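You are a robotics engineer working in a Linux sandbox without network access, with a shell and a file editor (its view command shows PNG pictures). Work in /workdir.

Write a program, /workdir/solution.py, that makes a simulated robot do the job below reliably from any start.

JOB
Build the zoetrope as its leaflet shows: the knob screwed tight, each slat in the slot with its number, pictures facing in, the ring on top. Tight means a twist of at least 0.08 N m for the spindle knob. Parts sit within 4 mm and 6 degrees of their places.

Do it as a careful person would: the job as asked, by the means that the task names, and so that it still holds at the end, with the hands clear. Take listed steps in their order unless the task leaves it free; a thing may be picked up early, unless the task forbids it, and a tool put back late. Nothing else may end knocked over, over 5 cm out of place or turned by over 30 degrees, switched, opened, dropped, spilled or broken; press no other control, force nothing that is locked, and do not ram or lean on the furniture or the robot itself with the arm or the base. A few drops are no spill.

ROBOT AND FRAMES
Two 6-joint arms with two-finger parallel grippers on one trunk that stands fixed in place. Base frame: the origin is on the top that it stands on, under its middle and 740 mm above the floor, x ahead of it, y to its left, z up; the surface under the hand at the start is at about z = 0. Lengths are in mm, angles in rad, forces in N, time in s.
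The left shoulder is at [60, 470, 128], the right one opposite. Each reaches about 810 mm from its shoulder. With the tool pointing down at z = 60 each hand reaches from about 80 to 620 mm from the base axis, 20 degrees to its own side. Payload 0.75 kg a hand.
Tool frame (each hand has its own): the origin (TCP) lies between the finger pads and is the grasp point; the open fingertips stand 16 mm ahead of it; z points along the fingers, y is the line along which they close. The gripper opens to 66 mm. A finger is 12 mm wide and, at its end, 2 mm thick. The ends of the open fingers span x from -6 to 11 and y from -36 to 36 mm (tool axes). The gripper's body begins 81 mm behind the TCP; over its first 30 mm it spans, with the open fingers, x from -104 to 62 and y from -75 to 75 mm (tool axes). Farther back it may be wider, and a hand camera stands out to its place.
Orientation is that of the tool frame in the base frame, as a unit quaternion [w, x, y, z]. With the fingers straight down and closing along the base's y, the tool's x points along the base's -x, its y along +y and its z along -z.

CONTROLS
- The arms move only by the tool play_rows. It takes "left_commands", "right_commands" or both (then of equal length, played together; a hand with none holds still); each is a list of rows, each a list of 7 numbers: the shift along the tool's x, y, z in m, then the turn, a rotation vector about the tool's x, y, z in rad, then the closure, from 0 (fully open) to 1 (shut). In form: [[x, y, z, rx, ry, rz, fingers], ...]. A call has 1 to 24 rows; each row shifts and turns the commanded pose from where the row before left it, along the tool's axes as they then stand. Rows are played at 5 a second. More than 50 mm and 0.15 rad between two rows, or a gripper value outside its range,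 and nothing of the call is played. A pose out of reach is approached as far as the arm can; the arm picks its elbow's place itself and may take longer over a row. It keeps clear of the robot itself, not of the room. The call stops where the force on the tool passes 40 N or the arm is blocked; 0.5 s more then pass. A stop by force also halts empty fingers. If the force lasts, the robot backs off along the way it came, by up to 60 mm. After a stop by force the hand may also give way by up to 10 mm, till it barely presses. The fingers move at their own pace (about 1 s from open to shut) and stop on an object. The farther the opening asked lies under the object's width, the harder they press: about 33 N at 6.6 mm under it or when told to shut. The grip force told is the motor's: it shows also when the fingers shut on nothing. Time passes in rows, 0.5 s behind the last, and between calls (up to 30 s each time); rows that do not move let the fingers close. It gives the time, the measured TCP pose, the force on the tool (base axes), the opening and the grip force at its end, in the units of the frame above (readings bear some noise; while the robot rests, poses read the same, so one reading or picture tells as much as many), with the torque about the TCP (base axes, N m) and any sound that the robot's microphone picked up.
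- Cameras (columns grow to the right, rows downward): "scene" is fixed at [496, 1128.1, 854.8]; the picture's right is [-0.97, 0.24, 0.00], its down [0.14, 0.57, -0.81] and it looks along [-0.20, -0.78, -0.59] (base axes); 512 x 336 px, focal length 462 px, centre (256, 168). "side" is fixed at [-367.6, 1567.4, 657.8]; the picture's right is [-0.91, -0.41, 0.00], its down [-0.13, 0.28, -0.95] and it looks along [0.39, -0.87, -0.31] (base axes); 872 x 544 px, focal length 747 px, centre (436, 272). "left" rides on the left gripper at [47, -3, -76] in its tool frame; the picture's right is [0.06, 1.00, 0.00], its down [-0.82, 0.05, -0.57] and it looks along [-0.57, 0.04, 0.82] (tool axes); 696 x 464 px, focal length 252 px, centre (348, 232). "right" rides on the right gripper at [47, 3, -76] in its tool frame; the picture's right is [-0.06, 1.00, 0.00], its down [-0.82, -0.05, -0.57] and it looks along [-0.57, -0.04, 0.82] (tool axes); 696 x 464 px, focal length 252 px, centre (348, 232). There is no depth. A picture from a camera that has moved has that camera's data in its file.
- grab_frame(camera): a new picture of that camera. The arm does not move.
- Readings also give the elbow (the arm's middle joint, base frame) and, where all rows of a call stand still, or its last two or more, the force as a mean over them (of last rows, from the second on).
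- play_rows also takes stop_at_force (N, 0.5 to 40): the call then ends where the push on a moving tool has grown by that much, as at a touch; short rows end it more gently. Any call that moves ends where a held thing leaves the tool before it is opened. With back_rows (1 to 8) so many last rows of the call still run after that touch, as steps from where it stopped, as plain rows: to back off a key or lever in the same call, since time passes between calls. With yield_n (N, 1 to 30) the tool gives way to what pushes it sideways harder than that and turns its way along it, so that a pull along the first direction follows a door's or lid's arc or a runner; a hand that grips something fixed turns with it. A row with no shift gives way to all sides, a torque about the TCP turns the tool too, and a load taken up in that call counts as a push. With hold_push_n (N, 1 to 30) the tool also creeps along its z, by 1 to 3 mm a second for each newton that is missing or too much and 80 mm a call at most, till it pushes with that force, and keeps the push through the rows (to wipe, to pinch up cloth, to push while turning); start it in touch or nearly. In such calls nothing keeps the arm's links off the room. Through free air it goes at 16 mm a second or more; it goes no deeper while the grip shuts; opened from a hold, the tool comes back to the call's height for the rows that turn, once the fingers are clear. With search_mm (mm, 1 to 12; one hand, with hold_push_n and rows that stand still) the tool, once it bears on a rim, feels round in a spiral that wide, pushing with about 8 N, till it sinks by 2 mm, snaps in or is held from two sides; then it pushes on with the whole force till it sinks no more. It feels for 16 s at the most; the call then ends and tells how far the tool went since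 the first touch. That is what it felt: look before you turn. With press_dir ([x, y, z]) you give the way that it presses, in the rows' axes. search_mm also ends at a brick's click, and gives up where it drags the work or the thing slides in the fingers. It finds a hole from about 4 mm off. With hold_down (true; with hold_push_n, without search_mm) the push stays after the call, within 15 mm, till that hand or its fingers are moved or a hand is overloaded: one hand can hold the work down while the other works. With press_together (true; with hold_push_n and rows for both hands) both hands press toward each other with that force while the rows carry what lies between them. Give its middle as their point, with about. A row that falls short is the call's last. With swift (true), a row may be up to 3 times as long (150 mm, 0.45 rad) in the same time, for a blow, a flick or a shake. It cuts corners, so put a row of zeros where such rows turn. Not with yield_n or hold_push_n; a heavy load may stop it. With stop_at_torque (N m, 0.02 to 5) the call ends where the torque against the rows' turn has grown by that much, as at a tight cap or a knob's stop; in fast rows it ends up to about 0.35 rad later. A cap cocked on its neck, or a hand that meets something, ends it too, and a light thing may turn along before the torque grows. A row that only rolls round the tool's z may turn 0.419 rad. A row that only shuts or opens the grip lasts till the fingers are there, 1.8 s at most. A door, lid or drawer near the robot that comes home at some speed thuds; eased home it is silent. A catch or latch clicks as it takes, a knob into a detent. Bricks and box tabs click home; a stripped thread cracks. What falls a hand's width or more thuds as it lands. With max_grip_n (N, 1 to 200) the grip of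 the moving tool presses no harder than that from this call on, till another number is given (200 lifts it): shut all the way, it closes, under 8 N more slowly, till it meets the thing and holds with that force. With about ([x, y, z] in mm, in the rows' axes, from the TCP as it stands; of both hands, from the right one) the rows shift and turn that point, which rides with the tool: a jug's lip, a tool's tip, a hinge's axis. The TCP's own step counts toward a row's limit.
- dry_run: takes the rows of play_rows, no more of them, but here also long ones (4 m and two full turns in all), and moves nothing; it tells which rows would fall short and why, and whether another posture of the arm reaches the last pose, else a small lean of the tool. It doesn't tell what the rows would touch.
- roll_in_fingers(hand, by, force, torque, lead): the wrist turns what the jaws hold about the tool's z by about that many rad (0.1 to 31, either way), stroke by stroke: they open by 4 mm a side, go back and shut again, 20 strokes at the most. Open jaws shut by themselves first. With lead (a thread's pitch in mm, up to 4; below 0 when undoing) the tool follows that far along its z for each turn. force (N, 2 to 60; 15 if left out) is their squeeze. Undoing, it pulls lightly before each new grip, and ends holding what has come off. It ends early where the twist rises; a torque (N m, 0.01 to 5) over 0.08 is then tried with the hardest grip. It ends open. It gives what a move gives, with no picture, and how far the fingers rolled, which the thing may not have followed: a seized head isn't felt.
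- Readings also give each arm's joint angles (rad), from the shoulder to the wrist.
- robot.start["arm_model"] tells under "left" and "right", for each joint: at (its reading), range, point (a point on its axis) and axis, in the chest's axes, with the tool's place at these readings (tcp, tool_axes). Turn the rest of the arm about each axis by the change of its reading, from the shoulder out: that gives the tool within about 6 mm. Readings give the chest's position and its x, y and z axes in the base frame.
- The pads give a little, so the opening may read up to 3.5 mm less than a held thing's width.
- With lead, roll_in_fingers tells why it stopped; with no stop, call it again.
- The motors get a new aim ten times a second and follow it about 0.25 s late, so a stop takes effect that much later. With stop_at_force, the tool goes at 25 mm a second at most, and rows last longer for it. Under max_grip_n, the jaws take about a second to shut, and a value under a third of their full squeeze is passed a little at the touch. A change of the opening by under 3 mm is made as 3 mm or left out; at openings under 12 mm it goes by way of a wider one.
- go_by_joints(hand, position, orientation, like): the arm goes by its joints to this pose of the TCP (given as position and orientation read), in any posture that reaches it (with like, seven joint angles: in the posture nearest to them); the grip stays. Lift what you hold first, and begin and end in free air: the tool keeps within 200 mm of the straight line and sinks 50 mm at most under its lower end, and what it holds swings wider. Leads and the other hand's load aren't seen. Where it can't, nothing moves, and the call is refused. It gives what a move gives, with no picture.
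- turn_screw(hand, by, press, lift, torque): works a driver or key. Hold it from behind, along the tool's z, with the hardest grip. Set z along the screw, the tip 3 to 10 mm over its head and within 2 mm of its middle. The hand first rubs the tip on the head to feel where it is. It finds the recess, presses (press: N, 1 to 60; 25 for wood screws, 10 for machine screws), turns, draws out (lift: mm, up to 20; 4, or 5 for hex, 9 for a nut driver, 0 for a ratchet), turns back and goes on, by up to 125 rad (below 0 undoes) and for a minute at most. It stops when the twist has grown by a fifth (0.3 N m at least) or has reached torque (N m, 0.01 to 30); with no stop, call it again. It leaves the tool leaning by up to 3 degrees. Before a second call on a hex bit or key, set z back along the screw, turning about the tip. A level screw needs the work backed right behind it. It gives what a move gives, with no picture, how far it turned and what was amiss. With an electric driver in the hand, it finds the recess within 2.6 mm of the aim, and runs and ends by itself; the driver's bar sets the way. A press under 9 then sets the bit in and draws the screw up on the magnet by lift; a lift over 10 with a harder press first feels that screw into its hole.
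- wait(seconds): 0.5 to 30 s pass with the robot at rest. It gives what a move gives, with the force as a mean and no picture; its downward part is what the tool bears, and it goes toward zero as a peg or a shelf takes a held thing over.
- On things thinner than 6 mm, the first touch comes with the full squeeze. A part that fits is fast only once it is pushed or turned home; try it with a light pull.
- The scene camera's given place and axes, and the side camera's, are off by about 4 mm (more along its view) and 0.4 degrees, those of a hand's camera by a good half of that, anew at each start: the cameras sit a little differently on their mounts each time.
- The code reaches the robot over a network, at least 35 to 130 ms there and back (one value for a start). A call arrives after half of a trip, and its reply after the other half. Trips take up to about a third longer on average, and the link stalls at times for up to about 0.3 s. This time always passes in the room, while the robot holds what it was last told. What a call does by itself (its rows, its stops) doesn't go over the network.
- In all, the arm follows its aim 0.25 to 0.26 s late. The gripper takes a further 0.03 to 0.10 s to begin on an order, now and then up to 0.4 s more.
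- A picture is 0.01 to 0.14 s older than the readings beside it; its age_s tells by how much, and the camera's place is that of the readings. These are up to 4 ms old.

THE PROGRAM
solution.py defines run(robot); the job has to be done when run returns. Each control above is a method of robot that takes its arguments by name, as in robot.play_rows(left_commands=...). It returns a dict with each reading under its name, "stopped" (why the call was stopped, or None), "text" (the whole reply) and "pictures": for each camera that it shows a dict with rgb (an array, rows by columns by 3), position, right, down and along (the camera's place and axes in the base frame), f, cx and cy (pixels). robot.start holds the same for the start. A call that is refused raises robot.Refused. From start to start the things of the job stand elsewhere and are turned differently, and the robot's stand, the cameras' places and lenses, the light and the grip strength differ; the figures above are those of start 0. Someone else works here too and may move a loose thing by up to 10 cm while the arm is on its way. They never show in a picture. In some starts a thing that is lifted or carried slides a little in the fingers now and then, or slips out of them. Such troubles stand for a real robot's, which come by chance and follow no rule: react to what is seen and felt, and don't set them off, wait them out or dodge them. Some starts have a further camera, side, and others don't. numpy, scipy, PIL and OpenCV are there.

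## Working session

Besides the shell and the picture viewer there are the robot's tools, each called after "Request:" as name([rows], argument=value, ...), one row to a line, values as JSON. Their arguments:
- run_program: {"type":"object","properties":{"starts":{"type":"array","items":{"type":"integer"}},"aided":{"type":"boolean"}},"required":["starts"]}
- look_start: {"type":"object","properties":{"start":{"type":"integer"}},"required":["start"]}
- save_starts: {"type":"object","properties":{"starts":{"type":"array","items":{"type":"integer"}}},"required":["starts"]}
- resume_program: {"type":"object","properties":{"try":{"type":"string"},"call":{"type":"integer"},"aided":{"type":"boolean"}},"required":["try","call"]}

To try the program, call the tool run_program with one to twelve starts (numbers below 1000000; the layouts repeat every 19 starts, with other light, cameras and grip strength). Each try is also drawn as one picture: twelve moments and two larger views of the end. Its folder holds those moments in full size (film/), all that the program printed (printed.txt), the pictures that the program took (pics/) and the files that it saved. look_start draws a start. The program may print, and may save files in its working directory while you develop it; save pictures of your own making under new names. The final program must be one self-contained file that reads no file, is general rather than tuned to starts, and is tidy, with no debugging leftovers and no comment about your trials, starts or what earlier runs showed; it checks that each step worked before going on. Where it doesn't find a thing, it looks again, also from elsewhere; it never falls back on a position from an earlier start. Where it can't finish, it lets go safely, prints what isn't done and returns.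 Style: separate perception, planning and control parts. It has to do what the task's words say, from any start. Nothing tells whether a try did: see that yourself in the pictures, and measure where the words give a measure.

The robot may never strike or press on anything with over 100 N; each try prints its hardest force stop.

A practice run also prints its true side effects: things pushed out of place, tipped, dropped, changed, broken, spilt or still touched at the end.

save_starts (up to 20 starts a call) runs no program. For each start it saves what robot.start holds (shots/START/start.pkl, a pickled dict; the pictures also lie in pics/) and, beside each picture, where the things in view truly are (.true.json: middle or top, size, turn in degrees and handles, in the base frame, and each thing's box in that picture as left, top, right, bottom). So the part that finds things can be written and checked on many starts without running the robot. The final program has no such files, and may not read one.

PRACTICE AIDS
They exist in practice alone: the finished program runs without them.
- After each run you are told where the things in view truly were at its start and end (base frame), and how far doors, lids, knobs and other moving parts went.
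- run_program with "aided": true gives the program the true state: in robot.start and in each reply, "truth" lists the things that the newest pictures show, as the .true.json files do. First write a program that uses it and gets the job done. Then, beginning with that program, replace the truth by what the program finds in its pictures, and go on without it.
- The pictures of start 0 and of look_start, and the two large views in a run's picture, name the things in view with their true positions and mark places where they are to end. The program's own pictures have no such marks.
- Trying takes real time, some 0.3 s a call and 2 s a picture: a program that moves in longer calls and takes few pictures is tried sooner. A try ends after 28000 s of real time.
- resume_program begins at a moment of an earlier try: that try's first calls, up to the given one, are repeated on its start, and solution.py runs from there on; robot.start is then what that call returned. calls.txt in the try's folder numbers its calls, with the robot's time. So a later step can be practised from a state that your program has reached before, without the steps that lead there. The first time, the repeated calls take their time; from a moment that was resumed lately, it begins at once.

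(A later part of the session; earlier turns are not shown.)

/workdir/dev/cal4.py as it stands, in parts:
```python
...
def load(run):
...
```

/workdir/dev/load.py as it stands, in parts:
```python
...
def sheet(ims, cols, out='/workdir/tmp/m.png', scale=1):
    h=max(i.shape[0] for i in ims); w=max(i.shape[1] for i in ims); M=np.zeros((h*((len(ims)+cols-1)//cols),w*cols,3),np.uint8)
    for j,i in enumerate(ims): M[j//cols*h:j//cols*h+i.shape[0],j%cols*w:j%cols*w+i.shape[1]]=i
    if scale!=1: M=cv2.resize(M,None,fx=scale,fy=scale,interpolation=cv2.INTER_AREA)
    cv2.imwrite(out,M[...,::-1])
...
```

```bash
cd /workdir; cat src/80_handle.py
```

```text
# ======================================================================================
# Control: handling the parts
# ======================================================================================

def tolerance(tilt, yaw, across, height):
    return np.array([tilt * DEG, tilt * DEG, yaw * DEG, across, across, height])


class Fitter:
    """Takes parts, carries them and fits them."""

    TOUCHED = spread(np.array([0.5, 0.5, 3]) * DEG, (0.8, 0.8, 0.1))    # how far a touch may shift the disc
    STROKE = 2.55       # the wrist rolls from minus this to plus this
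    TIGHT = 0.2         # N m as the wrist reads it, its own friction included
    SEATED = np.array([6, 6, 3.5])          # how far from its seat a part may show that the spindle or a slot guides
    CENTRED = np.array([3.6, 3.6, 3.0])     # the same for the ring, which has play on the slats

    def __init__(self, calibration, scene, planner, mover, lookout):
        self.calibration, self.scene, self.planner = calibration, scene, planner
        self.mover, self.lookout = mover, lookout
        self.last_arm = None        # the one that mounted the newest part

    # ----- taking and letting go

    @staticmethod
    def descend(arm, tool):
        """Lowers the open hand to a pose. False where something keeps it higher."""
        arm.glide(arm.above(tool, 12))
        arm.settle(arm.above(tool, 12), tolerance(1.2, 2, 0.9, 2.5))
        for _ in range(3):
            left = arm.tool[2, 3] - tool[2, 3]
            if left < 1.2 or not arm.lower(left, 1 + int(left / 5), free=left > 6):
                break
        arm.relax()
        return arm.tool[2, 3] - tool[2, 3] < 4

    def close_on(self, arm, tool, width):
        """Lowers the open hand to a pose and shuts it. False, with the hand open again, where it didn't get the thing."""
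        gap = arm.gap
        if self.descend(arm, tool):
            arm.set_gap(0)
            if max(width - 4.2, 0.9) < arm.gap < width + 2:
                return True
        arm.set_gap(gap)
        self.rise(arm)
        return False

    def rise(self, arm, height=STAND_OFF):
        """Lifts the hand straight up, or by the shoulder alone where that is out of reach."""
        if self.calibration.joints_for(arm.side, shifted(arm.tool, height * Z), 0.04) is None:
            arm.lower(-height, 6, free=True)
        else:
            arm.glide(shifted(arm.tool, height * Z), 10)

    def check_grip(self, arm):
        name = arm.load
        if arm.gap < max(grip_width(name) - 5, 0.9):
            arm.load = None
            self.scene.hints[name] = [arm.tool[:3, 3] * (1, 1, 0), *self.scene.hints.get(name, [])]
            raise Trouble(f"the {title(name)} slipped out of the hand")

    def get_clear(self, arm):
        """Frees a hand after a step has failed."""
        if not arm.load:
            arm.set_gap(min(FULL_GAP, arm.gap + 14))
        if self.planner.room(arm).gap(arm.tool) < 15:
            self.rise(arm)

    def let_go(self, arm, spare=16):
        arm.relax()
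        arm.set_gap(grip_width(arm.load) + spare)
        arm.load = None

    def leave_mounted(self, arm, spare=16):
        self.last_arm = arm
        self.scene.mounted.append(arm.load)
        self.let_go(arm, spare)

    def take_hold(self, name):
        """Shuts a hand on a loose part; gives the arm, and the tool's pose in the part's frame."""
        for _ in range(6):
            if self.scene.frame(name) is None:
                self.lookout.find(name)
            planned = self.scene.frame(name)
            if planned is None:
                raise Trouble(f"the {title(name)} is nowhere to be seen")
            arm, hold, gap = choose_grip(self.planner, name)
            arm.set_gap(gap)
            self.mover.travel(arm, shifted(planned @ hold, STAND_OFF * Z))
            if not self.lookout.refit(arm.look(), name):
                self.lookout.find(name)
                continue
            change = twist_between(planned, self.scene.frame(name))
            if length(change[3:]) > 8 or length(change[:3]) > 8 * DEG:
                continue
            if self.close_on(arm, self.scene.frame(name) @ hold, grip_width(name)):
                return arm, hold
            self.lookout.find(name)
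        raise Trouble(f"the {title(name)} could not be taken")

    def pick(self, name):
        """Takes a loose part and lifts it; gives the arm that holds it."""
        for arm in self.mover.arms:
            if arm.load == name:
                return arm
        arm, hold = self.take_hold(name)
        off = twist_between(pose(), inverse(arm.tool) @ self.scene.frame(name) @ hold)
        arm.load, arm.in_hand = name, twisted(pose(), off * (0, 1, 0, 1, 0, 1)) @ inverse(hold)    # the pads square the rest
        arm.as_taken, arm.origin = arm.in_hand, self.scene.frame(name)
        self.scene.forget(name)
        self.rise(arm, 60 if name in NUMBERS else STAND_OFF)
        self.check_grip(arm)
        return arm

    def put_down(self, arm, frame):
        """Stands the part in hand in a free place, or a slat in its rack."""
        name, tool = arm.load, frame @ inverse(arm.in_hand)
        clear, across = (RACK_BAR - BOARD_TOP + 6, 0.7) if name in NUMBERS else (8, 2)
        self.mover.travel(arm, shifted(tool, (clear + 32) * Z))
        arm.glide(shifted(tool, (clear + 2) * Z), 10)
        arm.settle(arm.above(tool, clear), tolerance(1, 2 * across, across, 2.5), arm.in_hand[:3, 3])
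        self.check_grip(arm)
        arm.lower(arm.load_frame[2, 3] - frame[2, 3] + 4)
        place = arm.load_frame[:3, 3]
        frame = pose((*place[:2], self.scene.floor(place)), frame[:3, :3])
        self.let_go(arm)
        if name in self.lookout.LOOSE:
            self.calibration.set_landmark(name, frame, self.lookout.LOOSE[name] / 400)
        else:
            self.scene.places[name] = frame
        self.rise(arm, 55)

    def put_aside(self, arm):
        if arm.load in TUBES and arm.in_hand[2, 2] > 0:
            arm.in_hand = arm.in_hand @ pose(TUBES[arm.load].height * Z, turn(math.pi * X))
        self.put_down(arm, choose_spot(self.planner, arm))

    def put_back(self, arm):
        if arm.load in NUMBERS:
            self.put_down(arm, arm.origin)
        elif arm.load:
            self.put_aside(arm)

    def pick_upright(self, name):
        """Takes a part with the fingers along its axis; one that needs a slanted grip is stood up first."""
        for _ in range(3):
            arm = self.pick(name)
            if arm.in_hand[2, 2] < -math.cos(10 * DEG):
                return arm
            self.put_aside(arm)
        raise Trouble(f"the {name} does not stay upright")

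    def bring_foot_near(self):
        """Slides the foot, which is too heavy to carry, to where both hands reach it well."""
        if better_site(self.planner) is None:
            return
        arm, _ = self.take_hold("foot")
        site, start = better_site(self.planner), arm.tool
        if site is not None:
            arm.drag(site - self.scene.axis)
        self.scene.landmarks["foot"] = shifted(self.scene.frame("foot"), (arm.tool - start)[:3, 3] * (1, 1, 0))
        self.calibration.loosen("foot", spread(0, (3, 3, 0)))
        arm.set_gap(30)
        self.rise(arm, 65)
        self.lookout.study(arm, "foot", self.lookout.STUDY[:2])

    # ----- the parts on the spindle

    def lower_onto_spindle(self, arm, yaw, miss):
        """Sets the part in hand on the spindle's tip. Gives the function from its height to the tool's pose."""
        def tool_at(height):
            return pose(self.scene.axis + miss + height * Z, turn(yaw * Z)) @ inverse(arm.in_hand)

        for _ in range(4):
            before = self.scene.axis
            if length(twist_between(arm.tool, tool_at(SPINDLE_TOP + 16))[3:]) > 20:
                self.mover.travel(arm, tool_at(SPINDLE_TOP + 25))
            arm.glide(tool_at(SPINDLE_TOP + 12))
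            self.check_grip(arm)
            view = self.lookout.check_load(arm)
            self.lookout.confirm_base(arm, None if arm.load == "disc" else view)
            if length(self.scene.axis - before) < 6:
                break
        arm.settle(arm.above(tool_at(SPINDLE_TOP), 6), tolerance(0.8, 4, 0.45, 2), arm.in_hand[:3, 3], 10)
        arm.lower(arm.load_frame[2, 3] - SPINDLE_TOP + (7 if arm.load == "knob" else 10), 5)
        self.check_grip(arm)
        self.calibration.loosen(self.scene.base, self.TOUCHED if self.scene.base == "disc" else spread(0, (0.6, 0.6, 0)))
        return tool_at

    @staticmethod
    def misses():
        """The shifts of the aim for one try after another."""
        return np.r_[np.zeros((2, 3)), rim(4), rim(4) @ turn(math.pi / 4 * Z) * 1.8]

    def slip_on(self, name):
        """Puts the bearing, the disc or the spacer on the spindle."""
        if "disc" not in self.scene.mounted:
            self.bring_foot_near()
        arm = self.pick_upright(name)
        slot_one_at_work = work_seat(self.planner)[:3, :3] @ turn(30 * DEG * Z)
        _, frame = choose_placing(self.planner, arm, pose(self.scene.axis + SPINDLE_TOP * Z, slot_one_at_work),
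                                  0.8 if name == "disc" else 0)
        if frame is None:
            raise Trouble("the spindle is out of reach")
        for miss in self.misses():
            tool_at = self.lower_onto_spindle(arm, heading(frame[:3, 0]), miss)
            if SPINDLE_TOP - 4.5 < arm.load_frame[2, 3] < SPINDLE_TOP - 1.5:
                arm.lower(10)
            if arm.load_frame[2, 3] > SPINDLE_TOP - 4.5 and name != "disc":
                arm.feel_round(3)
            if arm.load_frame[2, 3] < SPINDLE_TOP - 4.5:
                break
            self.rise(arm, 14)
        else:
            raise Trouble(f"the {name} does not go onto the spindle")
        arm.glide(tool_at(SEATS[name] - 3), 6, free=False)
        if name == "disc":
            frame = pose(self.scene.axis + SEATS[name] * Z, turn(heading(arm.load_frame[:3, 0]) * Z))
            self.calibration.set_landmark(name, frame, spread(np.array([1, 1, 8]) * DEG, (1.5, 1.5, 0.3)))
        self.leave_mounted(arm)
        arm.glide(tool_at(SPINDLE_TOP + 25))

    def check_disc(self):
        """Has both hands measure the disc in its place, which also readies them for the work on it."""
        self.lookout.study(self.last_arm, "disc", self.lookout.STUDY[:2])
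        self.lookout.study(self.mover.other(self.last_arm), "disc")

    def check_seat(self, name):
        """Looks whether a part that was let go sits in its place; one that doesn't counts as loose again."""
        allowed = self.CENTRED if name == "ring" else self.SEATED
        offset = self.lookout.offset_from_seat(self.last_arm, name, allowed)
        if offset is None or length(offset / allowed) > 1:
            self.scene.mounted.remove(name)
            self.scene.hints[name] = [self.scene.axis]
            if offset is not None and name != "knob":
                self.scene.places[name] = shifted(self.scene.seat(name), offset)
            raise Trouble(f"the {title(name)} does not sit in its place")

    def start_knob(self):
        """Turns the knob onto the thread, and pulls to feel that it has taken."""
        arm = self.pick_upright("knob")
        facing = heading(self.scene.axis - arm.chain.shoulder)
        yaw = heading((pose(axes=tool_axes(facing + self.STROKE)) @ arm.in_hand)[:3, 0])
        for miss in self.misses():
            self.lower_onto_spindle(arm, yaw, miss)
            arm.roll(self.STROKE - arm.aim[5], 0.3)
            resting = arm.tool[2, 3]
            arm.relax()
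            arm.lower(-6, 2)
            risen = arm.tool[2, 3] - resting
            self.check_grip(arm)
            if risen < 2.5:
                break
            self.rise(arm, 14)
            arm.roll(-self.STROKE - arm.aim[5])
        else:
            raise Trouble("the knob does not take the thread")
        arm.lower(4, 1)
        self.leave_mounted(arm)

    def tighten_knob(self):
        """Turns the knob stroke by stroke till the wrist feels it tight."""
        arm, height, wide = self.last_arm, SEATS["knob"] + FINGER_TIP + 2.5, grip_width("knob") + 16
        for _ in range(14):
            arm.set_gap(wide)
            if length(arm.tool[:3, 3] - self.scene.axis - height * Z) > 15:
                self.lookout.confirm_base(arm)
                axes = tool_axes(heading(self.scene.axis - arm.chain.shoulder))
                self.mover.travel(arm, pose(self.scene.axis + (height + STAND_OFF) * Z, axes))
                arm.set_gap(wide)
            arm.roll(-self.STROKE - arm.aim[5])
            self.calibration.loosen("disc", self.TOUCHED)
            self.lookout.sight(arm.look(), "disc")
            axes = turn_onto(arm.tool[:3, 2], -Z) @ arm.tool[:3, :3]
            arm.settle(pose(self.scene.axis + height * Z, axes), tolerance(0.8, 6, 0.7, 1.5))
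            arm.set_gap(0)
            if arm.gap < grip_width("knob") - 5:
                self.scene.mounted.remove("knob")
                raise Trouble("the knob is not on the spindle")
            arm.lower(3, 1)
            if not arm.roll(self.STROKE - arm.aim[5], 0.22, stop_at_torque=0.12) or abs(arm.moment[2]) > 0.12:
                for _ in range(12):
                    arm.roll(0.04)
                    if abs(arm.moment[2]) > self.TIGHT:
                        arm.set_gap(wide)
                        arm.relax()
                        self.rise(arm)
                        self.calibration.loosen("disc", spread(np.array([0.5, 0.5, 20]) * DEG, (1.5, 1.5, 0.1)))
                        return
        raise Trouble("the knob does not get tight")

    # ----- the slats

    def swing_round(self, arm, angle):
        """Carries the hand round the spindle, and with it the disc that it has hold of."""
        count = 1 + int(abs(angle) / (5 * DEG))
        turns = [turned_about(self.scene.axis, angle * (i + 1) / count * Z) for i in range(count)]
        start = arm.tool
        arm.follow([arm.joints_for(each @ start) for each in turns], 12, free=False)
        angle = wrapped(heading(arm.tool[:3, 3] - self.scene.axis) - heading(start[:3, 3] - self.scene.axis))
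        self.scene.turn_disc(angle)
        self.calibration.loosen("disc", self.TOUCHED)

    def bring_slot_round(self, number):
        """Turns the disc, by its rim or by a slat, till a slot is near the work place."""
        for _ in range(6):
            angle = turn_to_work(self.planner, number)
            if abs(angle) < 20 * DEG and self.lookout.dial_read:
                return
            if abs(angle) >= 20 * DEG:
                angle = float(np.clip(angle, -1.7, 1.7))
                (arm, hold, gap), width = choose_turning(self.planner, angle)
                arm.set_gap(gap)
                self.mover.travel(arm, shifted(self.scene.frame("disc") @ hold, STAND_OFF * Z))
                before = self.scene.frame("disc")
                seen = self.lookout.sight(arm.look(), "disc")
                if seen and length(twist_between(before, self.scene.frame("disc")) * (0, 0, 60, 1, 1, 1)) < 8 \
                        and self.close_on(arm, self.scene.frame("disc") @ hold, width):
                    self.swing_round(arm, angle)
                    arm.relax()
                    arm.set_gap(gap)
                    self.rise(arm)
            self.lookout.confirm_base(self.mover.nearest(self.scene.axis)[0])
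        raise Trouble(f"slot {number} does not come round")

    def insert_slat(self, number):
        self.bring_slot_round(number)
        arm = self.pick(number)

        def mouth():
            frame = self.scene.frame("disc") @ slot_frame(number)
            return pose(frame[:3, 3], turn(heading(frame[:3, 0]) * Z))

        def tool_at(height, out=0.0, along=0.0):
            return mouth() @ pose((out, along, height)) @ inverse(arm.in_hand)

        def depth():
            return mouth()[2, 3] - arm.load_frame[2, 3]

        for attempt, (out, along, _) in enumerate(self.misses() * (1, 1.6, 0)):
            if attempt in (2, 6):
                self.rise(arm, 80)
                self.lookout.check_slat_face(arm)
                self.mover.park(self.mover.other(arm))
            for _ in range(4):
                before = mouth()
                if length(twist_between(arm.tool, tool_at(10, 10))[3:]) > 20:
                    self.mover.travel(arm, max((tool_at(14, away) for away in (35, 28, 21)), key=self.planner.room(arm).gap))
                arm.glide(tool_at(10, 21))
                self.check_grip(arm)
                self.lookout.confirm_base(arm, self.lookout.check_load(arm))
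                if length(mouth()[:3, 3] - before[:3, 3]) < 6:
                    break
            arm.glide(tool_at(7, out, along), 10)
            arm.settle(arm.above(tool_at(0, out, along), 5), tolerance(1, 1.2, 0.6, 2.2), arm.in_hand[:3, 3])
            arm.lower(9 - depth(), 4)
            self.calibration.loosen("disc", self.TOUCHED)
            self.check_grip(arm)
            if depth() > 3:
                arm.lower(SLOT_DEPTH + 6 - depth())
                if depth() > SLOT_DEPTH - 3:
                    break
            self.rise(arm, depth() + 10)
        else:
            raise Trouble(f"slat {number} does not go into its slot")
        if number + 1 in NUMBERS:
            arm.relax()
            self.swing_round(arm, np.clip(turn_to_work(self.planner, number + 1), -0.9, 0.9))
            arm.lower(4, 1)
        self.leave_mounted(arm, 14)
        self.rise(arm)

    # ----- the ring

    def lay_ring(self):
        arm = self.pick("ring")
        tops = SEATS["disc"] + RIM_TOP - SLOT_DEPTH + SLAT_HEIGHT
        _, frame = choose_placing(self.planner, arm, self.scene.seat("ring"))
        if frame is None:
            raise Trouble("the drum is out of reach")

        def tool_at(height, miss=0):
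            return pose(self.scene.axis + miss + height * Z, frame[:3, :3]) @ inverse(arm.in_hand)

        for miss in self.misses() * 2:
            for _ in range(4):
                before = self.scene.axis
                if length(twist_between(arm.tool, tool_at(tops + 15))[3:]) > 20:
                    self.mover.travel(arm, tool_at(tops + 28))
                self.check_grip(arm)
                self.lookout.check_load(arm, self.lookout.confirm_base(arm))
                if length(self.scene.axis - before) < 6:
                    break
            arm.glide(tool_at(tops + 8, miss), 10)
            arm.settle(arm.above(tool_at(tops - 4, miss), 10), tolerance(0.7, 4, 0.8, 2.5), arm.in_hand[:3, 3])
            arm.lower(arm.load_frame[2, 3] - SEATS["ring"] + 5, 6)
            self.calibration.loosen("disc", self.TOUCHED)
            if arm.load_frame[2, 3] < SEATS["ring"] + 4:
                break
            self.rise(arm, 20)
        else:
            raise Trouble("the ring does not go over the slats")
        self.leave_mounted(arm, 14)
        self.rise(arm)

    def centre_ring(self):
        """Pushes the ring to the middle by closing the fingers loosely round its wall; a firm grip would swing it."""
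        for _ in range(4):
            offset = self.lookout.offset_from_seat(self.last_arm, "ring", 0.6 * self.CENTRED)
            if offset is None or length(offset / self.CENTRED) < 0.6 or offset[2] > self.CENTRED[2]:
                return
            arm, hold, gap = choose_centring(self.planner, offset * (1, 1, 0))
            self.last_arm, tool = arm, self.scene.seat("ring") @ hold
            arm.set_gap(gap)
            self.mover.travel(arm, shifted(tool, STAND_OFF * Z))
            if self.descend(arm, tool):
                arm.set_gap(grip_width("ring"))
                arm.set_gap(gap)
            self.rise(arm)
```

```bash
cd /workdir; cat src/90_job.py; cat dev/spy.py dev/hooks.py dev/e16.py dev/boards.py dev/off.py dev/shot.py dev/ed.py dev/sum.sh
```

```text
# ======================================================================================
# The job
# ======================================================================================

class Job:
    """The leaflet's steps in their order, each tried again after a mishap."""

    ORDER = ("bearing", "disc", "spacer", "knob", *NUMBERS, "ring")
    TRIES = 3

    def __init__(self, robot):
        start = robot.start
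        chest = pose(start["chest position"], np.array(start["chest axes"]).T)
        self.robot, self.mishaps, self.done = robot, (Trouble, robot.Refused, ValueError), []
        self.calibration = Calibration({side: Chain(start["arm_model"][side], chest) for side in SIDES})
        self.arms = [Arm(robot, side, self.calibration) for side in SIDES]
        self.scene = Scene(self.calibration)
        self.planner = Planner(self.scene, self.arms)
        self.mover = Mover(self.planner)
        self.lookout = Lookout(self.calibration, self.scene, self.planner, self.mover)
        self.fitter = Fitter(self.calibration, self.scene, self.planner, self.mover, self.lookout)

    def prepare(self):
        self.lookout.survey()
        self.lookout.read_racks()
        for name in ("ring", "knob", "spacer", "bearing"):
            self.lookout.find(name)

    def mount(self, name):
        """Puts a part on, unless an earlier try got that far; then secures it and checks it."""
        if name not in self.scene.mounted:
            if name in NUMBERS:
                self.fitter.insert_slat(name)
            elif name == "knob":
                self.fitter.start_knob()
            elif name == "ring":
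                self.fitter.lay_ring()
            else:
                self.fitter.slip_on(name)
        if name == "knob":
            self.fitter.tighten_knob()
        elif name == "ring":
            self.fitter.centre_ring()
        if name == "disc":
            self.fitter.check_disc()
        else:
            self.fitter.check_seat(name)

    def attempt(self, step, *arguments):
        for tries_left in reversed(range(self.TRIES)):
            try:
                return step(*arguments)
            except self.mishaps:
                for arm in self.arms:
                    with contextlib.suppress(*self.mishaps):
                        self.fitter.get_clear(arm)
                if not tries_left:
                    raise

    def build(self):
        for side in SIDES:
            self.lookout.calibrate_mount(side, self.robot.start["pictures"][side])
        self.attempt(self.prepare)
        for name in self.ORDER:
            self.attempt(self.mount, name)
            self.done.append(name)

    def withdraw(self):
        """Puts down what is still held and takes both hands clear."""
        for step, arm in itertools.product((self.fitter.put_back, self.mover.park), self.arms):
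            with contextlib.suppress(*self.mishaps):
                self.attempt(step, arm)


def run(robot):
    job = Job(robot)
    try:
        job.build()
        print("The zoetrope is built.")
    except job.mishaps as trouble:
        undone = [title(name) for name in job.ORDER if name not in job.done]
        print(f"Stopped: {trouble}. Not done: {', '.join(undone)}.")
    finally:
        job.withdraw()


import pickle, traceback, time, sys, os
np.set_printoptions(precision=1, suppress=True, linewidth=220)
OUT = open('out.txt', 'w'); MOV = open('moves.txt', 'w')
U6 = np.array([57.3, 57.3, 57.3, 1, 1, 1])
ST = dict(calls=0, t=0.0, pics=0, depth=0)
SHOTS = []
def say(*a): print(f"{ST['calls']:4d} {ST['t']:5.0f} " + ' ' * ST['depth'], *a, file=OUT, flush=True)
class Spy:
    def __init__(s, robot):
        s.robot = robot; s.start = robot.start; s.Refused = robot.Refused
    def __getattr__(s, n):
        def f(**k):
            r = getattr(s.robot, n)(**k); ST['calls'] += 1; ST['t'] = r.get('t', ST['t']); ST['reply'] = {a: b for a, b in r.items() if a != 'pictures'}
            if n == 'grab_frame': ST['pics'] += 1; ST['truth'] = r.get('truth'); ST['raw'] = r['pictures'][k['camera']]['rgb']
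            if n == 'play_rows':
                sd = 'left' if 'left_commands' in k else 'right'; rows = np.array(k[sd + '_commands'])
                print(ST['calls'], sd[0], len(rows), np.array(r[sd + '_position']), 'F', np.array(r[sd + '_contact_force']), 'M', r[sd + '_moment'], 'gap', r[sd + '_finger_gap'], 'sum', rows[:, :3].sum(0) * 1000, rows[:, 3:6].sum(0) * 57.3, 'j', r[sd + '_joint angles'], {a: b for a, b in k.items() if 'commands' not in a} or '', file=MOV, flush=True)
            if r.get('stopped'): say('STOPPED', r['stopped'][:150])
            return r
        return f
def brief(x):
    if isinstance(x, Arm): return x.side[0].upper()
    if isinstance(x, View): return 'v%s' % getattr(x, 'id', '')
    if isinstance(x, Fit): return 'fit(%.2f,%d)' % (x.share, x.count)
    if isinstance(x, np.ndarray): return str(x[:3, 3]) + '^%.1f>%.0f' % (tilt_of(x) / DEG, heading(x[:3, 0]) / DEG) if x.shape == (4, 4) else str(x) if x.size < 7 else '.'
    if isinstance(x, (tuple, list)): return '(' + ','.join(map(brief, x[:5])) + ')'
    if isinstance(x, (float, np.floating)): return '%.2f' % x
    return str(x) if x is None or isinstance(x, (str, int, bool, np.bool_)) else ''
def trace(owner, name, enter=False, after=None, nargs=3):
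    g = globals() if owner is None else None; f = g[name] if g else getattr(owner, name)
    def w(*a, **k):
        head = name + ' ' + ' '.join(filter(None, map(brief, a[:nargs])))
        if enter: say(head); ST['depth'] += 1
        try: r = f(*a, **k)
        except Trouble as e:
            if not getattr(e, 'said', 0): say('TROUBLE', name, e); e.said = 1
            raise
        finally: ST['depth'] -= enter
        if after: say(head, '->', brief(r), after(r, *a))
        elif not enter: say(head, '->', brief(r))
        return r
    if g: g[name] = w
    else: setattr(owner, name, w)
def true_of(name, near=None):
    T = [t for t in ST.get('truth') or [] if t['name'].endswith(' slat' if name in NUMBERS else ' ' + name)]
    if not T: return ''
    t = min(T, key=lambda t: length(np.array(t['centre']) - near)) if near is not None else T[0]
    return f"true {t['centre']} ^{t['tilt']}>{t['yaw']}"
def centre(name, F): return carry(F, Z * {'foot': 47.5, 'disc': 13, 'ring': 8, 'knob': 8.0, 'bearing': 6, 'spacer': 6}.get(name, 42.5))
def both(name, F): return '' if F is None else f'est {centre(name, F)} ^{tilt_of(F) / DEG:.1f}>{heading(F[:3, 0]) / DEG:.0f} ' + true_of(name, centre(name, F))
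_look = Arm.look
def look(self):
    v = _look(self); v.id = ST['pics']; os.makedirs('v', exist_ok=True); cv2.imwrite('v/%d.jpg' % v.id, np.clip(v.rgb, 0, 255).astype(np.uint8)[..., ::-1], [cv2.IMWRITE_JPEG_QUALITY, 97])
    SHOTS.append(dict(id=v.id, side=v.side, camera=v.camera, tool=v.tool, gap=v.gap, focal=v.focal, centre=v.centre, truth=ST['truth'], load=self.load, as_taken=self.as_taken, in_hand=self.in_hand, things=JOB.scene.things(), mounted=list(JOB.scene.mounted), boards=dict(JOB.scene.boards), joints=v.joints, read=v.read))
    return v
Arm.look = look
_best = best_fit
def best_fit(*a, **k):
    ST['fit'] = _best(*a, **k); ST['moved'] = twist_between(a[2], ST['fit'].pose) * U6; return ST['fit']
lastfit = lambda: brief(ST.get('fit')) + ' d' + str(ST.get('moved'))
exec(open('/workdir/dev/hooks.py').read())
def keep(name):
    JOB.robot = None
    for a in JOB.arms: a.robot = None
    pickle.dump((dict(cal=JOB.calibration.__dict__, scene={k: v for k, v in JOB.scene.__dict__.items() if k != 'landmarks'}, look={k: v for k, v in JOB.lookout.__dict__.items() if k not in ('calibration', 'scene', 'planner', 'mover', 'calibrate_mount')},
                      arms=[{k: v for k, v in a.__dict__.items() if k not in ('robot', 'calibration', 'chain')} for a in JOB.arms], chains=None) | dict(cal={k: v for k, v in JOB.calibration.__dict__.items() if k != 'chains'}), START, {k: ST[k] for k in ('calls', 'pics')}), open(f'k_{name}.pkl', 'wb'))
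    JOB.robot = ROBOT
    for a in JOB.arms: a.robot = ROBOT
    say('KEPT', name)
def restore(path):
    global START
    K, START, st = pickle.load(open('/workdir/runs/' + path + '.pkl', 'rb')); ROBOT.start = START; ST.update(st)
    job = Job(ROBOT); job.calibration.__dict__.update(K['cal']); job.scene.__dict__.update(K['scene']); job.scene.landmarks = job.calibration.landmarks; job.lookout.__dict__.update(K['look'])
    for a, d in zip(job.arms, K['arms']): a.__dict__.update(d)
    job.prepare = lambda: None; job.lookout.calibrate_mount = lambda *a: None; START['pictures'] = dict(left=0, right=0); job.fitter.last_arm = job.arms[1]
    return job
_mount = Job.mount
def mount(self, name):
    if RESUME and name in self.scene.mounted and name not in ST.setdefault('begun', set()): return
    ST.setdefault('begun', set()).add(name)
    if not os.path.exists(f'k_{name}.pkl'): keep(name)
    return _mount(self, name)
Job.mount = mount
RESUME = None
_run, _Job = run, Job
def run(robot):
    global JOB, ROBOT, START, Job
    ROBOT = Spy(robot); START = {k: v for k, v in robot.start.items() if k != 'pictures'}
    JOB = restore(RESUME) if RESUME else Job(ROBOT)
    Job = lambda robot: JOB
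    try: _run(ROBOT)
    except Exception as e:
        say('CRASH', repr(e), [(f.name, f.lineno) for f in traceback.extract_tb(e.__traceback__) if f.name not in ('w', 'run')])
    finally:
        Job = _Job; keep('end'); say('END', JOB.scene.mounted, 'cpu', round(time.process_time())); pickle.dump(SHOTS, open('shots.pkl', 'wb'))
for n in ('survey', 'study', 'find', 'confirm_base'): trace(Lookout, n, True)
trace(Lookout, 'read_racks', True, lambda r, s: sorted((k, v[:2, 3].round().tolist()) for k, v in s.scene.places.items() if k in NUMBERS))
trace(Lookout, 'sight', after=lambda r, s, v, n: f'{lastfit()} m{s.calibration.misfit:.0f} ' + both(n, s.scene.landmarks.get(n)) if r else lastfit())
trace(Lookout, 'candidates', nargs=0)
trace(Lookout, 'likeliest')
trace(Lookout, 'recognise', after=lambda r, s, n, *a: both(n, s.scene.frame(n)))
trace(Lookout, 'refit', after=lambda r, s, v, n: lastfit() + ' ' + both(n, s.scene.frame(n)))
trace(Lookout, 'check_load', after=lambda r, s, a, *o: lastfit() + ' slid ' + str(twist_between(a.as_taken, a.in_hand) * U6) + both(a.load, a.load_frame))
trace(Lookout, 'check_slat_face', after=lambda r, s, a: lastfit() + ' ' + both(a.load, a.load_frame))
trace(Lookout, 'fit_at_seat', after=lambda r, s, v, n: lastfit() + ' ' + both(n, ST['fit'].pose))
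trace(None, 'choose_grip', after=lambda r, p, n: 'tool ' + brief(p.scene.frame(n) @ r.hold @ pose(axes=np.diag([-1, 1, -1]))))
trace(None, 'choose_centring')
for n in ('pick', 'put_down', 'put_aside', 'bring_foot_near', 'slip_on', 'check_seat', 'start_knob', 'tighten_knob', 'insert_slat', 'lay_ring', 'centre_ring', 'bring_slot_round'): trace(Fitter, n, True)
trace(Fitter, 'close_on', nargs=2, after=lambda r, s, a, t, w: f'gap {a.gap} off {twist_between(t, a.tool) * U6}')
trace(Fitter, 'swing_round')
_settle = Arm.settle
def settle(self, tool, tol, point=(0, 0, 0), *a, **k):
    n = ST['calls']; r = _settle(self, tool, tol, point, *a, **k)
    if not r: say('settle failed', ST['calls'] - n, twist_between(tool @ pose(point), self.tool @ pose(point)) * U6)
    return r
Arm.settle = settle
_lower = Arm.lower
def lower(self, depth, *a, **k):
    z = self.tool[2, 3]; r = _lower(self, depth, *a, **k)
    if self.load: say('lower %.1f went %.1f' % (depth, z - self.tool[2, 3]), self.load_frame[:3, 3] - JOB.scene.axis, 'gap', self.gap)
    return r
Arm.lower = lower
trace(Arm, 'feel_round', after=lambda r, a, w: a.load_frame[:3, 3] - JOB.scene.axis)
trace(Arm, 'roll', after=lambda r, a, *x: 'j5 %.2f z %.1f mz %.2f' % (a.joints[5], a.tool[2, 3], a.moment[2]))
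_attempt = Job.attempt
def attempt(self, step, *a):
    def traced(*a):
        try: return step(*a)
        except Exception as e:
            say('EXC', repr(e), [(f.name, f.lineno) for f in traceback.extract_tb(e.__traceback__) if f.name not in ('w', 'traced')]); raise
    return _attempt(self, traced, *a)
Job.attempt = attempt
def build(self):
    L, R = self.arms
    def report(tag):
        for cam in ('side', 'scene'):
            self.robot.grab_frame(camera=cam); say('VIEW', tag, cam, [t for t in ST['truth'] if 'bearing' in t['name']])
    for arm, p, away in ((L, (650, 432, 14), (450, 620, 260)), (R, (520, -530, 25), (330, -400, 330))):
        axes = tool_axes(0, 25 * DEG)
        arm.follow([arm.joints_for(pose((400, p[1] * 0.9, 260), axes))]); arm.follow([arm.joints_for(pose((p[0] - 30, p[1], 170), axes))])
        arm.glide(pose(p, axes), 10); arm.set_gap(0); say('gap', arm.gap)
        arm.glide(pose((p[0] - 30, p[1], 230), axes), 10); report('lifted')
        arm.glide(pose(away, axes), 10); report('away')
Job.build = build
Job.withdraw = lambda self: None
exec(open('/workdir/dev/off.py').read())
import sys
def cases():
    for d in sorted(glob.glob('/workdir/runs/02[2-9]_start*')):
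        run=os.path.basename(d)
        if not os.path.exists(d+'/k_bearing.pkl') or not os.path.exists(d+'/shots.pkl'): continue
        try: job=offline(run+'/k_bearing')
        except Exception as e: continue
        g=shots(run); tr=job.robot.start.get('truth')
        if not tr or 1 not in g.all: continue
        lines=open(d+'/out.txt').read().split('\n')
        P=np.array([t['centre'] for t in tr if t['name'].endswith('slat')])
        if len(P)<12: continue
        V=[job.calibration.refresh(g(i)) for i in range(1,22) if i in g.all]
        yield run,job,V,P
if __name__=='__main__':
  for run,job,V,P in cases():
    out=[]
    for side,sign in zip(SIDES,(1,-1)):
        Q=P[np.argsort(P[:,1])][6:] if sign>0 else P[np.argsort(P[:,1])][:6]
        own=[v for v in V if v.side==side][:6]
        e=[]
        for b in (spot_board(own,sign), ):
            e.append('None' if b is None else '%5.1f %5.1f %4.1f'%(*(b[:2,3]-Q.mean(0)[:2]),(heading(b[:3,1])-heading(Q[-1]-Q[0]))/DEG))
        out.append(' | '.join(e))
    print(run,'   '.join(out),flush=True)
exec(open('/workdir/dev/shot.py').read())
class Dummy: Refused = KeyError
def offline(path):
    K, START, st = pickle.load(open('/workdir/runs/' + path + '.pkl', 'rb')); R = Dummy(); R.start = START
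    job = Job(R); job.calibration.__dict__.update(K['cal']); job.scene.__dict__.update(K['scene']); job.scene.landmarks = job.calibration.landmarks; job.lookout.__dict__.update(K['look'])
    for a, d in zip(job.arms, K['arms']): a.__dict__.update(d)
    return job
def put(arm, tool):
    arm.joints = arm.joints_for(tool); arm.read = arm.chain.forward(arm.joints)
exec(open('/workdir/dev/load.py').read())
U6 = np.array([57.3, 57.3, 57.3, 1, 1, 1])
def shots(run):
    V = {}
    for d in pickle.load(open(f'/workdir/runs/{run}/shots.pkl', 'rb')): V[d['id']] = d
    def get(i):
        d = V[i]; rgb = cv2.imread(f'/workdir/runs/{run}/v/{i}.jpg')[..., ::-1]
        v = View(dict(rgb=rgb, f=d['focal'], cx=d['centre'][0] + .5, cy=d['centre'][1] + .5), d['camera']); v.__dict__.update(d)
        return v.without(carry(v.tool, h) for h in finger_hulls(v.gap))
    get.all = V
    return get
def truth(v, name): return [t for t in v.truth or [] if t['name'].endswith(name)]
if __name__ == '__main__' and len(__import__('sys').argv) > 2 and __import__('sys').argv[0].endswith('shot.py'):
    import sys; ims = []
    for a in sys.argv[1:]:
        if not a.isdigit(): g = shots(a); continue
        v = g(int(a)); items = []
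        if v.load: items.append(carry(v.tool @ v.in_hand, np.concatenate(bodies(v.load))))
        else: items.append(np.zeros((1, 3)))
        items.append(np.concatenate([carry(f, b) for n, f in v.things.items() for b in bodies(n)]) if v.things else np.zeros((1, 3)))
        im = overlay(v, items, k=1); cv2.putText(im, a, (5, 20), 0, .7, (255, 255, 0), 2); ims.append(im)
    sheet(ims, min(len(ims), 2 if len(ims) < 5 else 3), scale=1 if len(ims) < 5 else 0.75)
import glob
def sub(old, new, count=1):
    hits = [f for f in sorted(glob.glob('/workdir/src/*.py')) if old in open(f).read()]
    assert len(hits) == 1 and (count is None or open(hits[0]).read().count(old) == count), (hits, old[:80], [open(h).read().count(old) for h in hits])
    s = open(hits[0]).read(); open(hits[0], 'w').write(s.replace(old, new))
def redef(head, new):
    """Replaces the def (or method) that begins with head."""
    hits = [f for f in sorted(glob.glob('/workdir/src/*.py')) if head in open(f).read()]
    assert len(hits) == 1 and open(hits[0]).read().count(head) == 1, (hits, head)
    L = open(hits[0]).read().split('\n'); i = next(i for i, l in enumerate(L) if head in l); ind = len(L[i]) - len(L[i].lstrip()); j = i + 1
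    while j < len(L) and (not L[j].strip() or len(L[j]) - len(L[j].lstrip()) > ind): j += 1
    while not L[j - 1].strip(): j -= 1
    new = new.strip('\n')
    if not new:
        while j < len(L) - 1 and not L[j].strip(): j += 1
    L[i:j] = new.split('\n') if new else []; open(hits[0], 'w').write('\n'.join(L))
#!/bin/bash
for d in /workdir/runs/$1_start*; do echo "== $(basename $d)"; grep -E "TROUBLE|CRASH|ValueError|Refused|END|STOPPED" $d/out.txt | grep -v "torque grew" | sed 's/(the readings are.*//; s/  */ /g' | cut -c1-${2:-190} | tail -${3:-7}; done
```

```bash
cd /workdir; python dev/shot.py 029_start9 24 25 26 27; cat dev/lay.py; python dev/lay.py; ls runs | tail -40
```

```text
import json,glob,pickle,numpy as np
for s in range(19):
    T={}; S=set()
    for f in glob.glob(f'shots/{s}/pics/*.true.json'):
        for t in json.load(open(f))['things']:
            if 'slat' in t['name']: S.add(tuple(t['centre'][:2]))
            else: T[t['name'].split()[-1]]=(*[int(c) for c in t['centre']],int(t['tilt']))
    S=sorted(S,key=lambda p:p[1]); st=pickle.load(open(f'shots/{s}/start.pkl','rb'))
    print(s,' '.join(f"{k[:3]}{v}".replace(' ','') for k,v in sorted(T.items())),'R',S[0],'L',S[-1],len(S),[int(c) for c in st['left_position']],[int(c) for c in st['right_position']],list(st['pictures'])[3:])
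0 bea(360,229,15,0) dis(153,249,22,7) foo(236,46,47,0) spa(376,77,6,0) R (400.0, -380.0) L (411.0, 474.0) 12 [381, 377, 245] [349, -50, 246] ['side']
1 bea(268,428,15,0) dis(274,234,22,0) foo(325,26,47,0) spa(459,216,15,0) R (497.0, -395.0) L (485.0, 463.0) 12 [286, 207, 301] [286, -35, 265] ['side']
2 bea(198,327,6,0) dis(228,208,21,6) foo(324,34,47,0) spa(208,412,9,90) R (499.0, -416.0) L (475.0, 480.0) 12 [325, 263, 281] [340, -90, 243] ['side']
3 bea(500,504,6,0) dis(137,232,20,5) foo(240,34,47,0) spa(227,457,15,0) R (403.0, -415.0) L (411.0, 474.0) 12 [309, 282, 316] [341, -87, 243] ['side']
4 bea(215,426,6,0) dis(255,282,22,0) foo(352,42,47,0) spa(290,400,15,0) R (480.0, -412.0) L (507.0, 480.0) 12 [275, 221, 325] [286, -40, 283] ['side']
5 bea(254,453,15,0) dis(311,319,22,0) foo(266,95,47,0) spa(113,248,6,0) R (430.0, -360.0) L (461.0, 524.0) 12 [300, 290, 270] [287, -27, 243] ['side']
6 bea(337,438,15,0) dis(227,248,21,6) foo(318,49,47,0) spa(242,394,15,0) R (511.0, -406.0) L (500.0, 464.0) 12 [345, 235, 245] [344, -77, 243] ['side']
7 bea(292,445,15,0) dis(330,267,22,0) foo(336,25,47,0) spa(205,411,9,90) R (511.0, -406.0) L (477.0, 474.0) 12 [402, 324, 244] [349, -45, 243] ['side']
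8 bea(512,482,6,0) dis(246,247,22,0) foo(216,34,47,0) spa(319,112,6,0) R (400.0, -422.0) L (398.0, 451.0) 12 [361, 305, 271] [287, -21, 242] ['side']
9 boa(396,339,11,0) dis(249,420,21,6) foo(350,39,47,0) kno(409,-301,18,0) rin(320,-173,17,0) spa(701,278,6,0) R (501.0, -284.0) L (511.0, 474.0) 10 [338, 244, 245] [340, -94, 243] ['side']
10 bea(268,149,6,0) dis(271,302,22,0) foo(356,34,47,0) spa(314,183,15,0) R (502.0, -389.0) L (511.0, 474.0) 12 [278, 218, 319] [347, -60, 243] ['side']
11 bea(313,499,15,0) dis(261,269,22,0) foo(215,48,47,0) spa(27,148,6,0) R (377.0, -416.0) L (411.0, 474.0) 12 [340, 242, 245] [350, -50, 243] ['side']
12 bea(411,476,15,0) dis(225,301,22,6) foo(317,60,47,0) spa(246,423,15,0) R (499.0, -368.0) L (488.0, 451.0) 12 [411, 368, 244] [287, -25, 243] ['side']
13 bea(241,526,15,0) dis(284,321,22,0) foo(307,90,47,0) spa(163,242,9,90) R (451.0, -333.0) L (427.0, 530.0) 12 [360, 369, 245] [395, -470, 203] ['side']
14 bea(123,290,6,0) dis(261,269,22,0) foo(237,59,47,0) spa(109,345,6,0) R (398.0, -418.0) L (411.0, 474.0) 12 [292, 300, 331] [350, -48, 243] ['side']
15 bea(428,229,15,0) dis(242,399,22,0) foo(314,6,47,0) spa(632,456,6,0) R (501.0, -411.0) L (491.0, 460.0) 12 [307, 174, 244] [348, -58, 243] ['side']
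16 bea(222,68,6,0) dis(237,285,22,0) foo(324,32,47,0) spa(284,416,15,0) R (494.0, -405.0) L (485.0, 480.0) 12 [301, 183, 244] [285, -49, 285] ['side']
17 bea(360,519,6,0) dis(265,235,22,0) foo(335,10,47,0) spa(191,411,6,0) R (490.0, -413.0) L (511.0, 474.0) 12 [304, 178, 245] [342, -88, 244] ['side']
18 bea(472,192,15,0) dis(244,388,21,6) foo(360,9,47,0) spa(388,130,6,0) R (487.0, -393.0) L (506.0, 479.0) 12 [282, 213, 295] [345, -71, 243] ['side']
020_start16
021_start16
022_start0
022_start1
022_start10
022_start16
022_start4
022_start5
023_start40
023_start41
023_start43
023_start45
023_start46
023_start49
023_start50
023_start51
023_start52
023_start53
023_start55
023_start56
024_start59
024_start60
024_start64
024_start70
024_start72
024_start74
025_start78
025_start81
025_start83
025_start84
025_start87
025_start88
025_start89
025_start90
025_start94
026_start81
027_start81
028_start9
029_start9
030_start9
```

View /workdir/tmp/m.png

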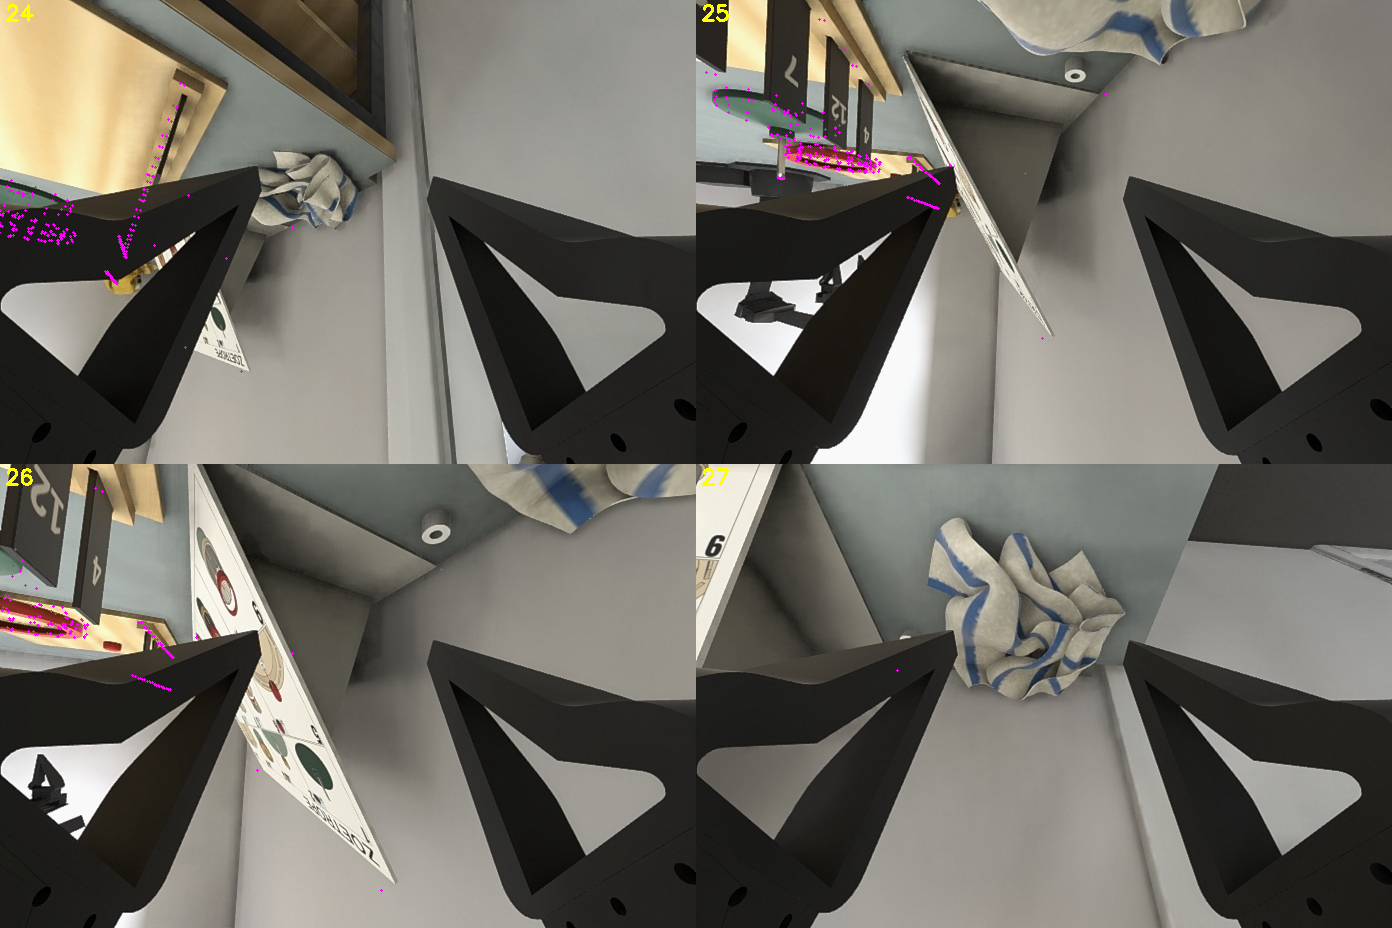

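```bash
cd /workdir; python - <<'E'
exec(open('/workdir/dev/load.py').read())
ims=[]
for s in range(19):
    f=sorted(glob.glob(f'shots/{s}/pics/*scene.png'))[0]
    im=cv2.imread(f)[...,::-1].copy()
    cv2.putText(im,str(s),(5,20),0,.7,(255,255,0),2); ims.append(im)
sheet(ims,4,scale=0.85)
E
cat dev/load.py
```

```text
import os, glob, pickle
os.environ['OMP_NUM_THREADS']='1'; os.environ['OPENBLAS_NUM_THREADS']='1'
for _f in sorted(glob.glob('/workdir/src/*.py')): exec(compile(open(_f).read(), _f, 'exec'))
np.set_printoptions(precision=2, suppress=True, linewidth=220)
def overlay(v, items, box=None, k=2, gamma=1):
    im = cv2.resize((255*(v.rgb/255)**gamma).astype(np.uint8), None, fx=k, fy=k, interpolation=cv2.INTER_CUBIC)
    for P, col in zip(items, [(0,255,255),(255,0,255),(0,0,255),(0,255,0)]*9):
        for p in v.project(P):
            if np.all(np.abs(p) < 5000): cv2.circle(im, (int((p[0] + .5) * k), int((p[1] + .5) * k)), 1, col, -1)
    if box is not None:
        x0,y0,x1,y1=[int(b) for b in box]; im=cv2.copyMakeBorder(im,400*k,400*k,400*k,400*k,cv2.BORDER_CONSTANT)[(y0+400)*k:(y1+400)*k, (x0+400)*k:(x1+400)*k]
    return im
def around(v,p,r): u=np.clip(v.project(p),-100,800).astype(int); return (u[0]-r,u[1]-r,u[0]+r,u[1]+r)
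def sheet(ims, cols, out='/workdir/tmp/m.png', scale=1):
    h=max(i.shape[0] for i in ims); w=max(i.shape[1] for i in ims); M=np.zeros((h*((len(ims)+cols-1)//cols),w*cols,3),np.uint8)
    for j,i in enumerate(ims): M[j//cols*h:j//cols*h+i.shape[0],j%cols*w:j%cols*w+i.shape[1]]=i
    if scale!=1: M=cv2.resize(M,None,fx=scale,fy=scale,interpolation=cv2.INTER_AREA)
    cv2.imwrite(out,M[...,::-1])
def pts(shape,T,v): return placed(shape(carry(inverse(T),v.eye)),T).points
def load_log(run): return pickle.load(open(f'/workdir/runs/{run}/log.pkl','rb'))
class Replay:
    def __init__(s,L): s.start=L[0][2]
    def grab_frame(s,**k): return s.next
def views_of(run):
    L=load_log(run); st=L[0][2]; C=Calibration({s:Chain(st['arm_model'][s],pose(st['chest position'])) for s in SIDES}); R=Replay(L); A={s:Arm(R,s,C) for s in SIDES}; V=[]; tr=st.get('truth')
    for i,(n,k,r,tag) in enumerate(L):
        if 'left_position' in r:
            for a in A.values(): a.take(r)
        if n=='grab_frame' and k['camera'] in SIDES:
            R.next=r; v=A[k['camera']].look(); v.truth=r.get('truth'); v.call=i; v.tag=tag; V.append(v)
    return st,C,V
```

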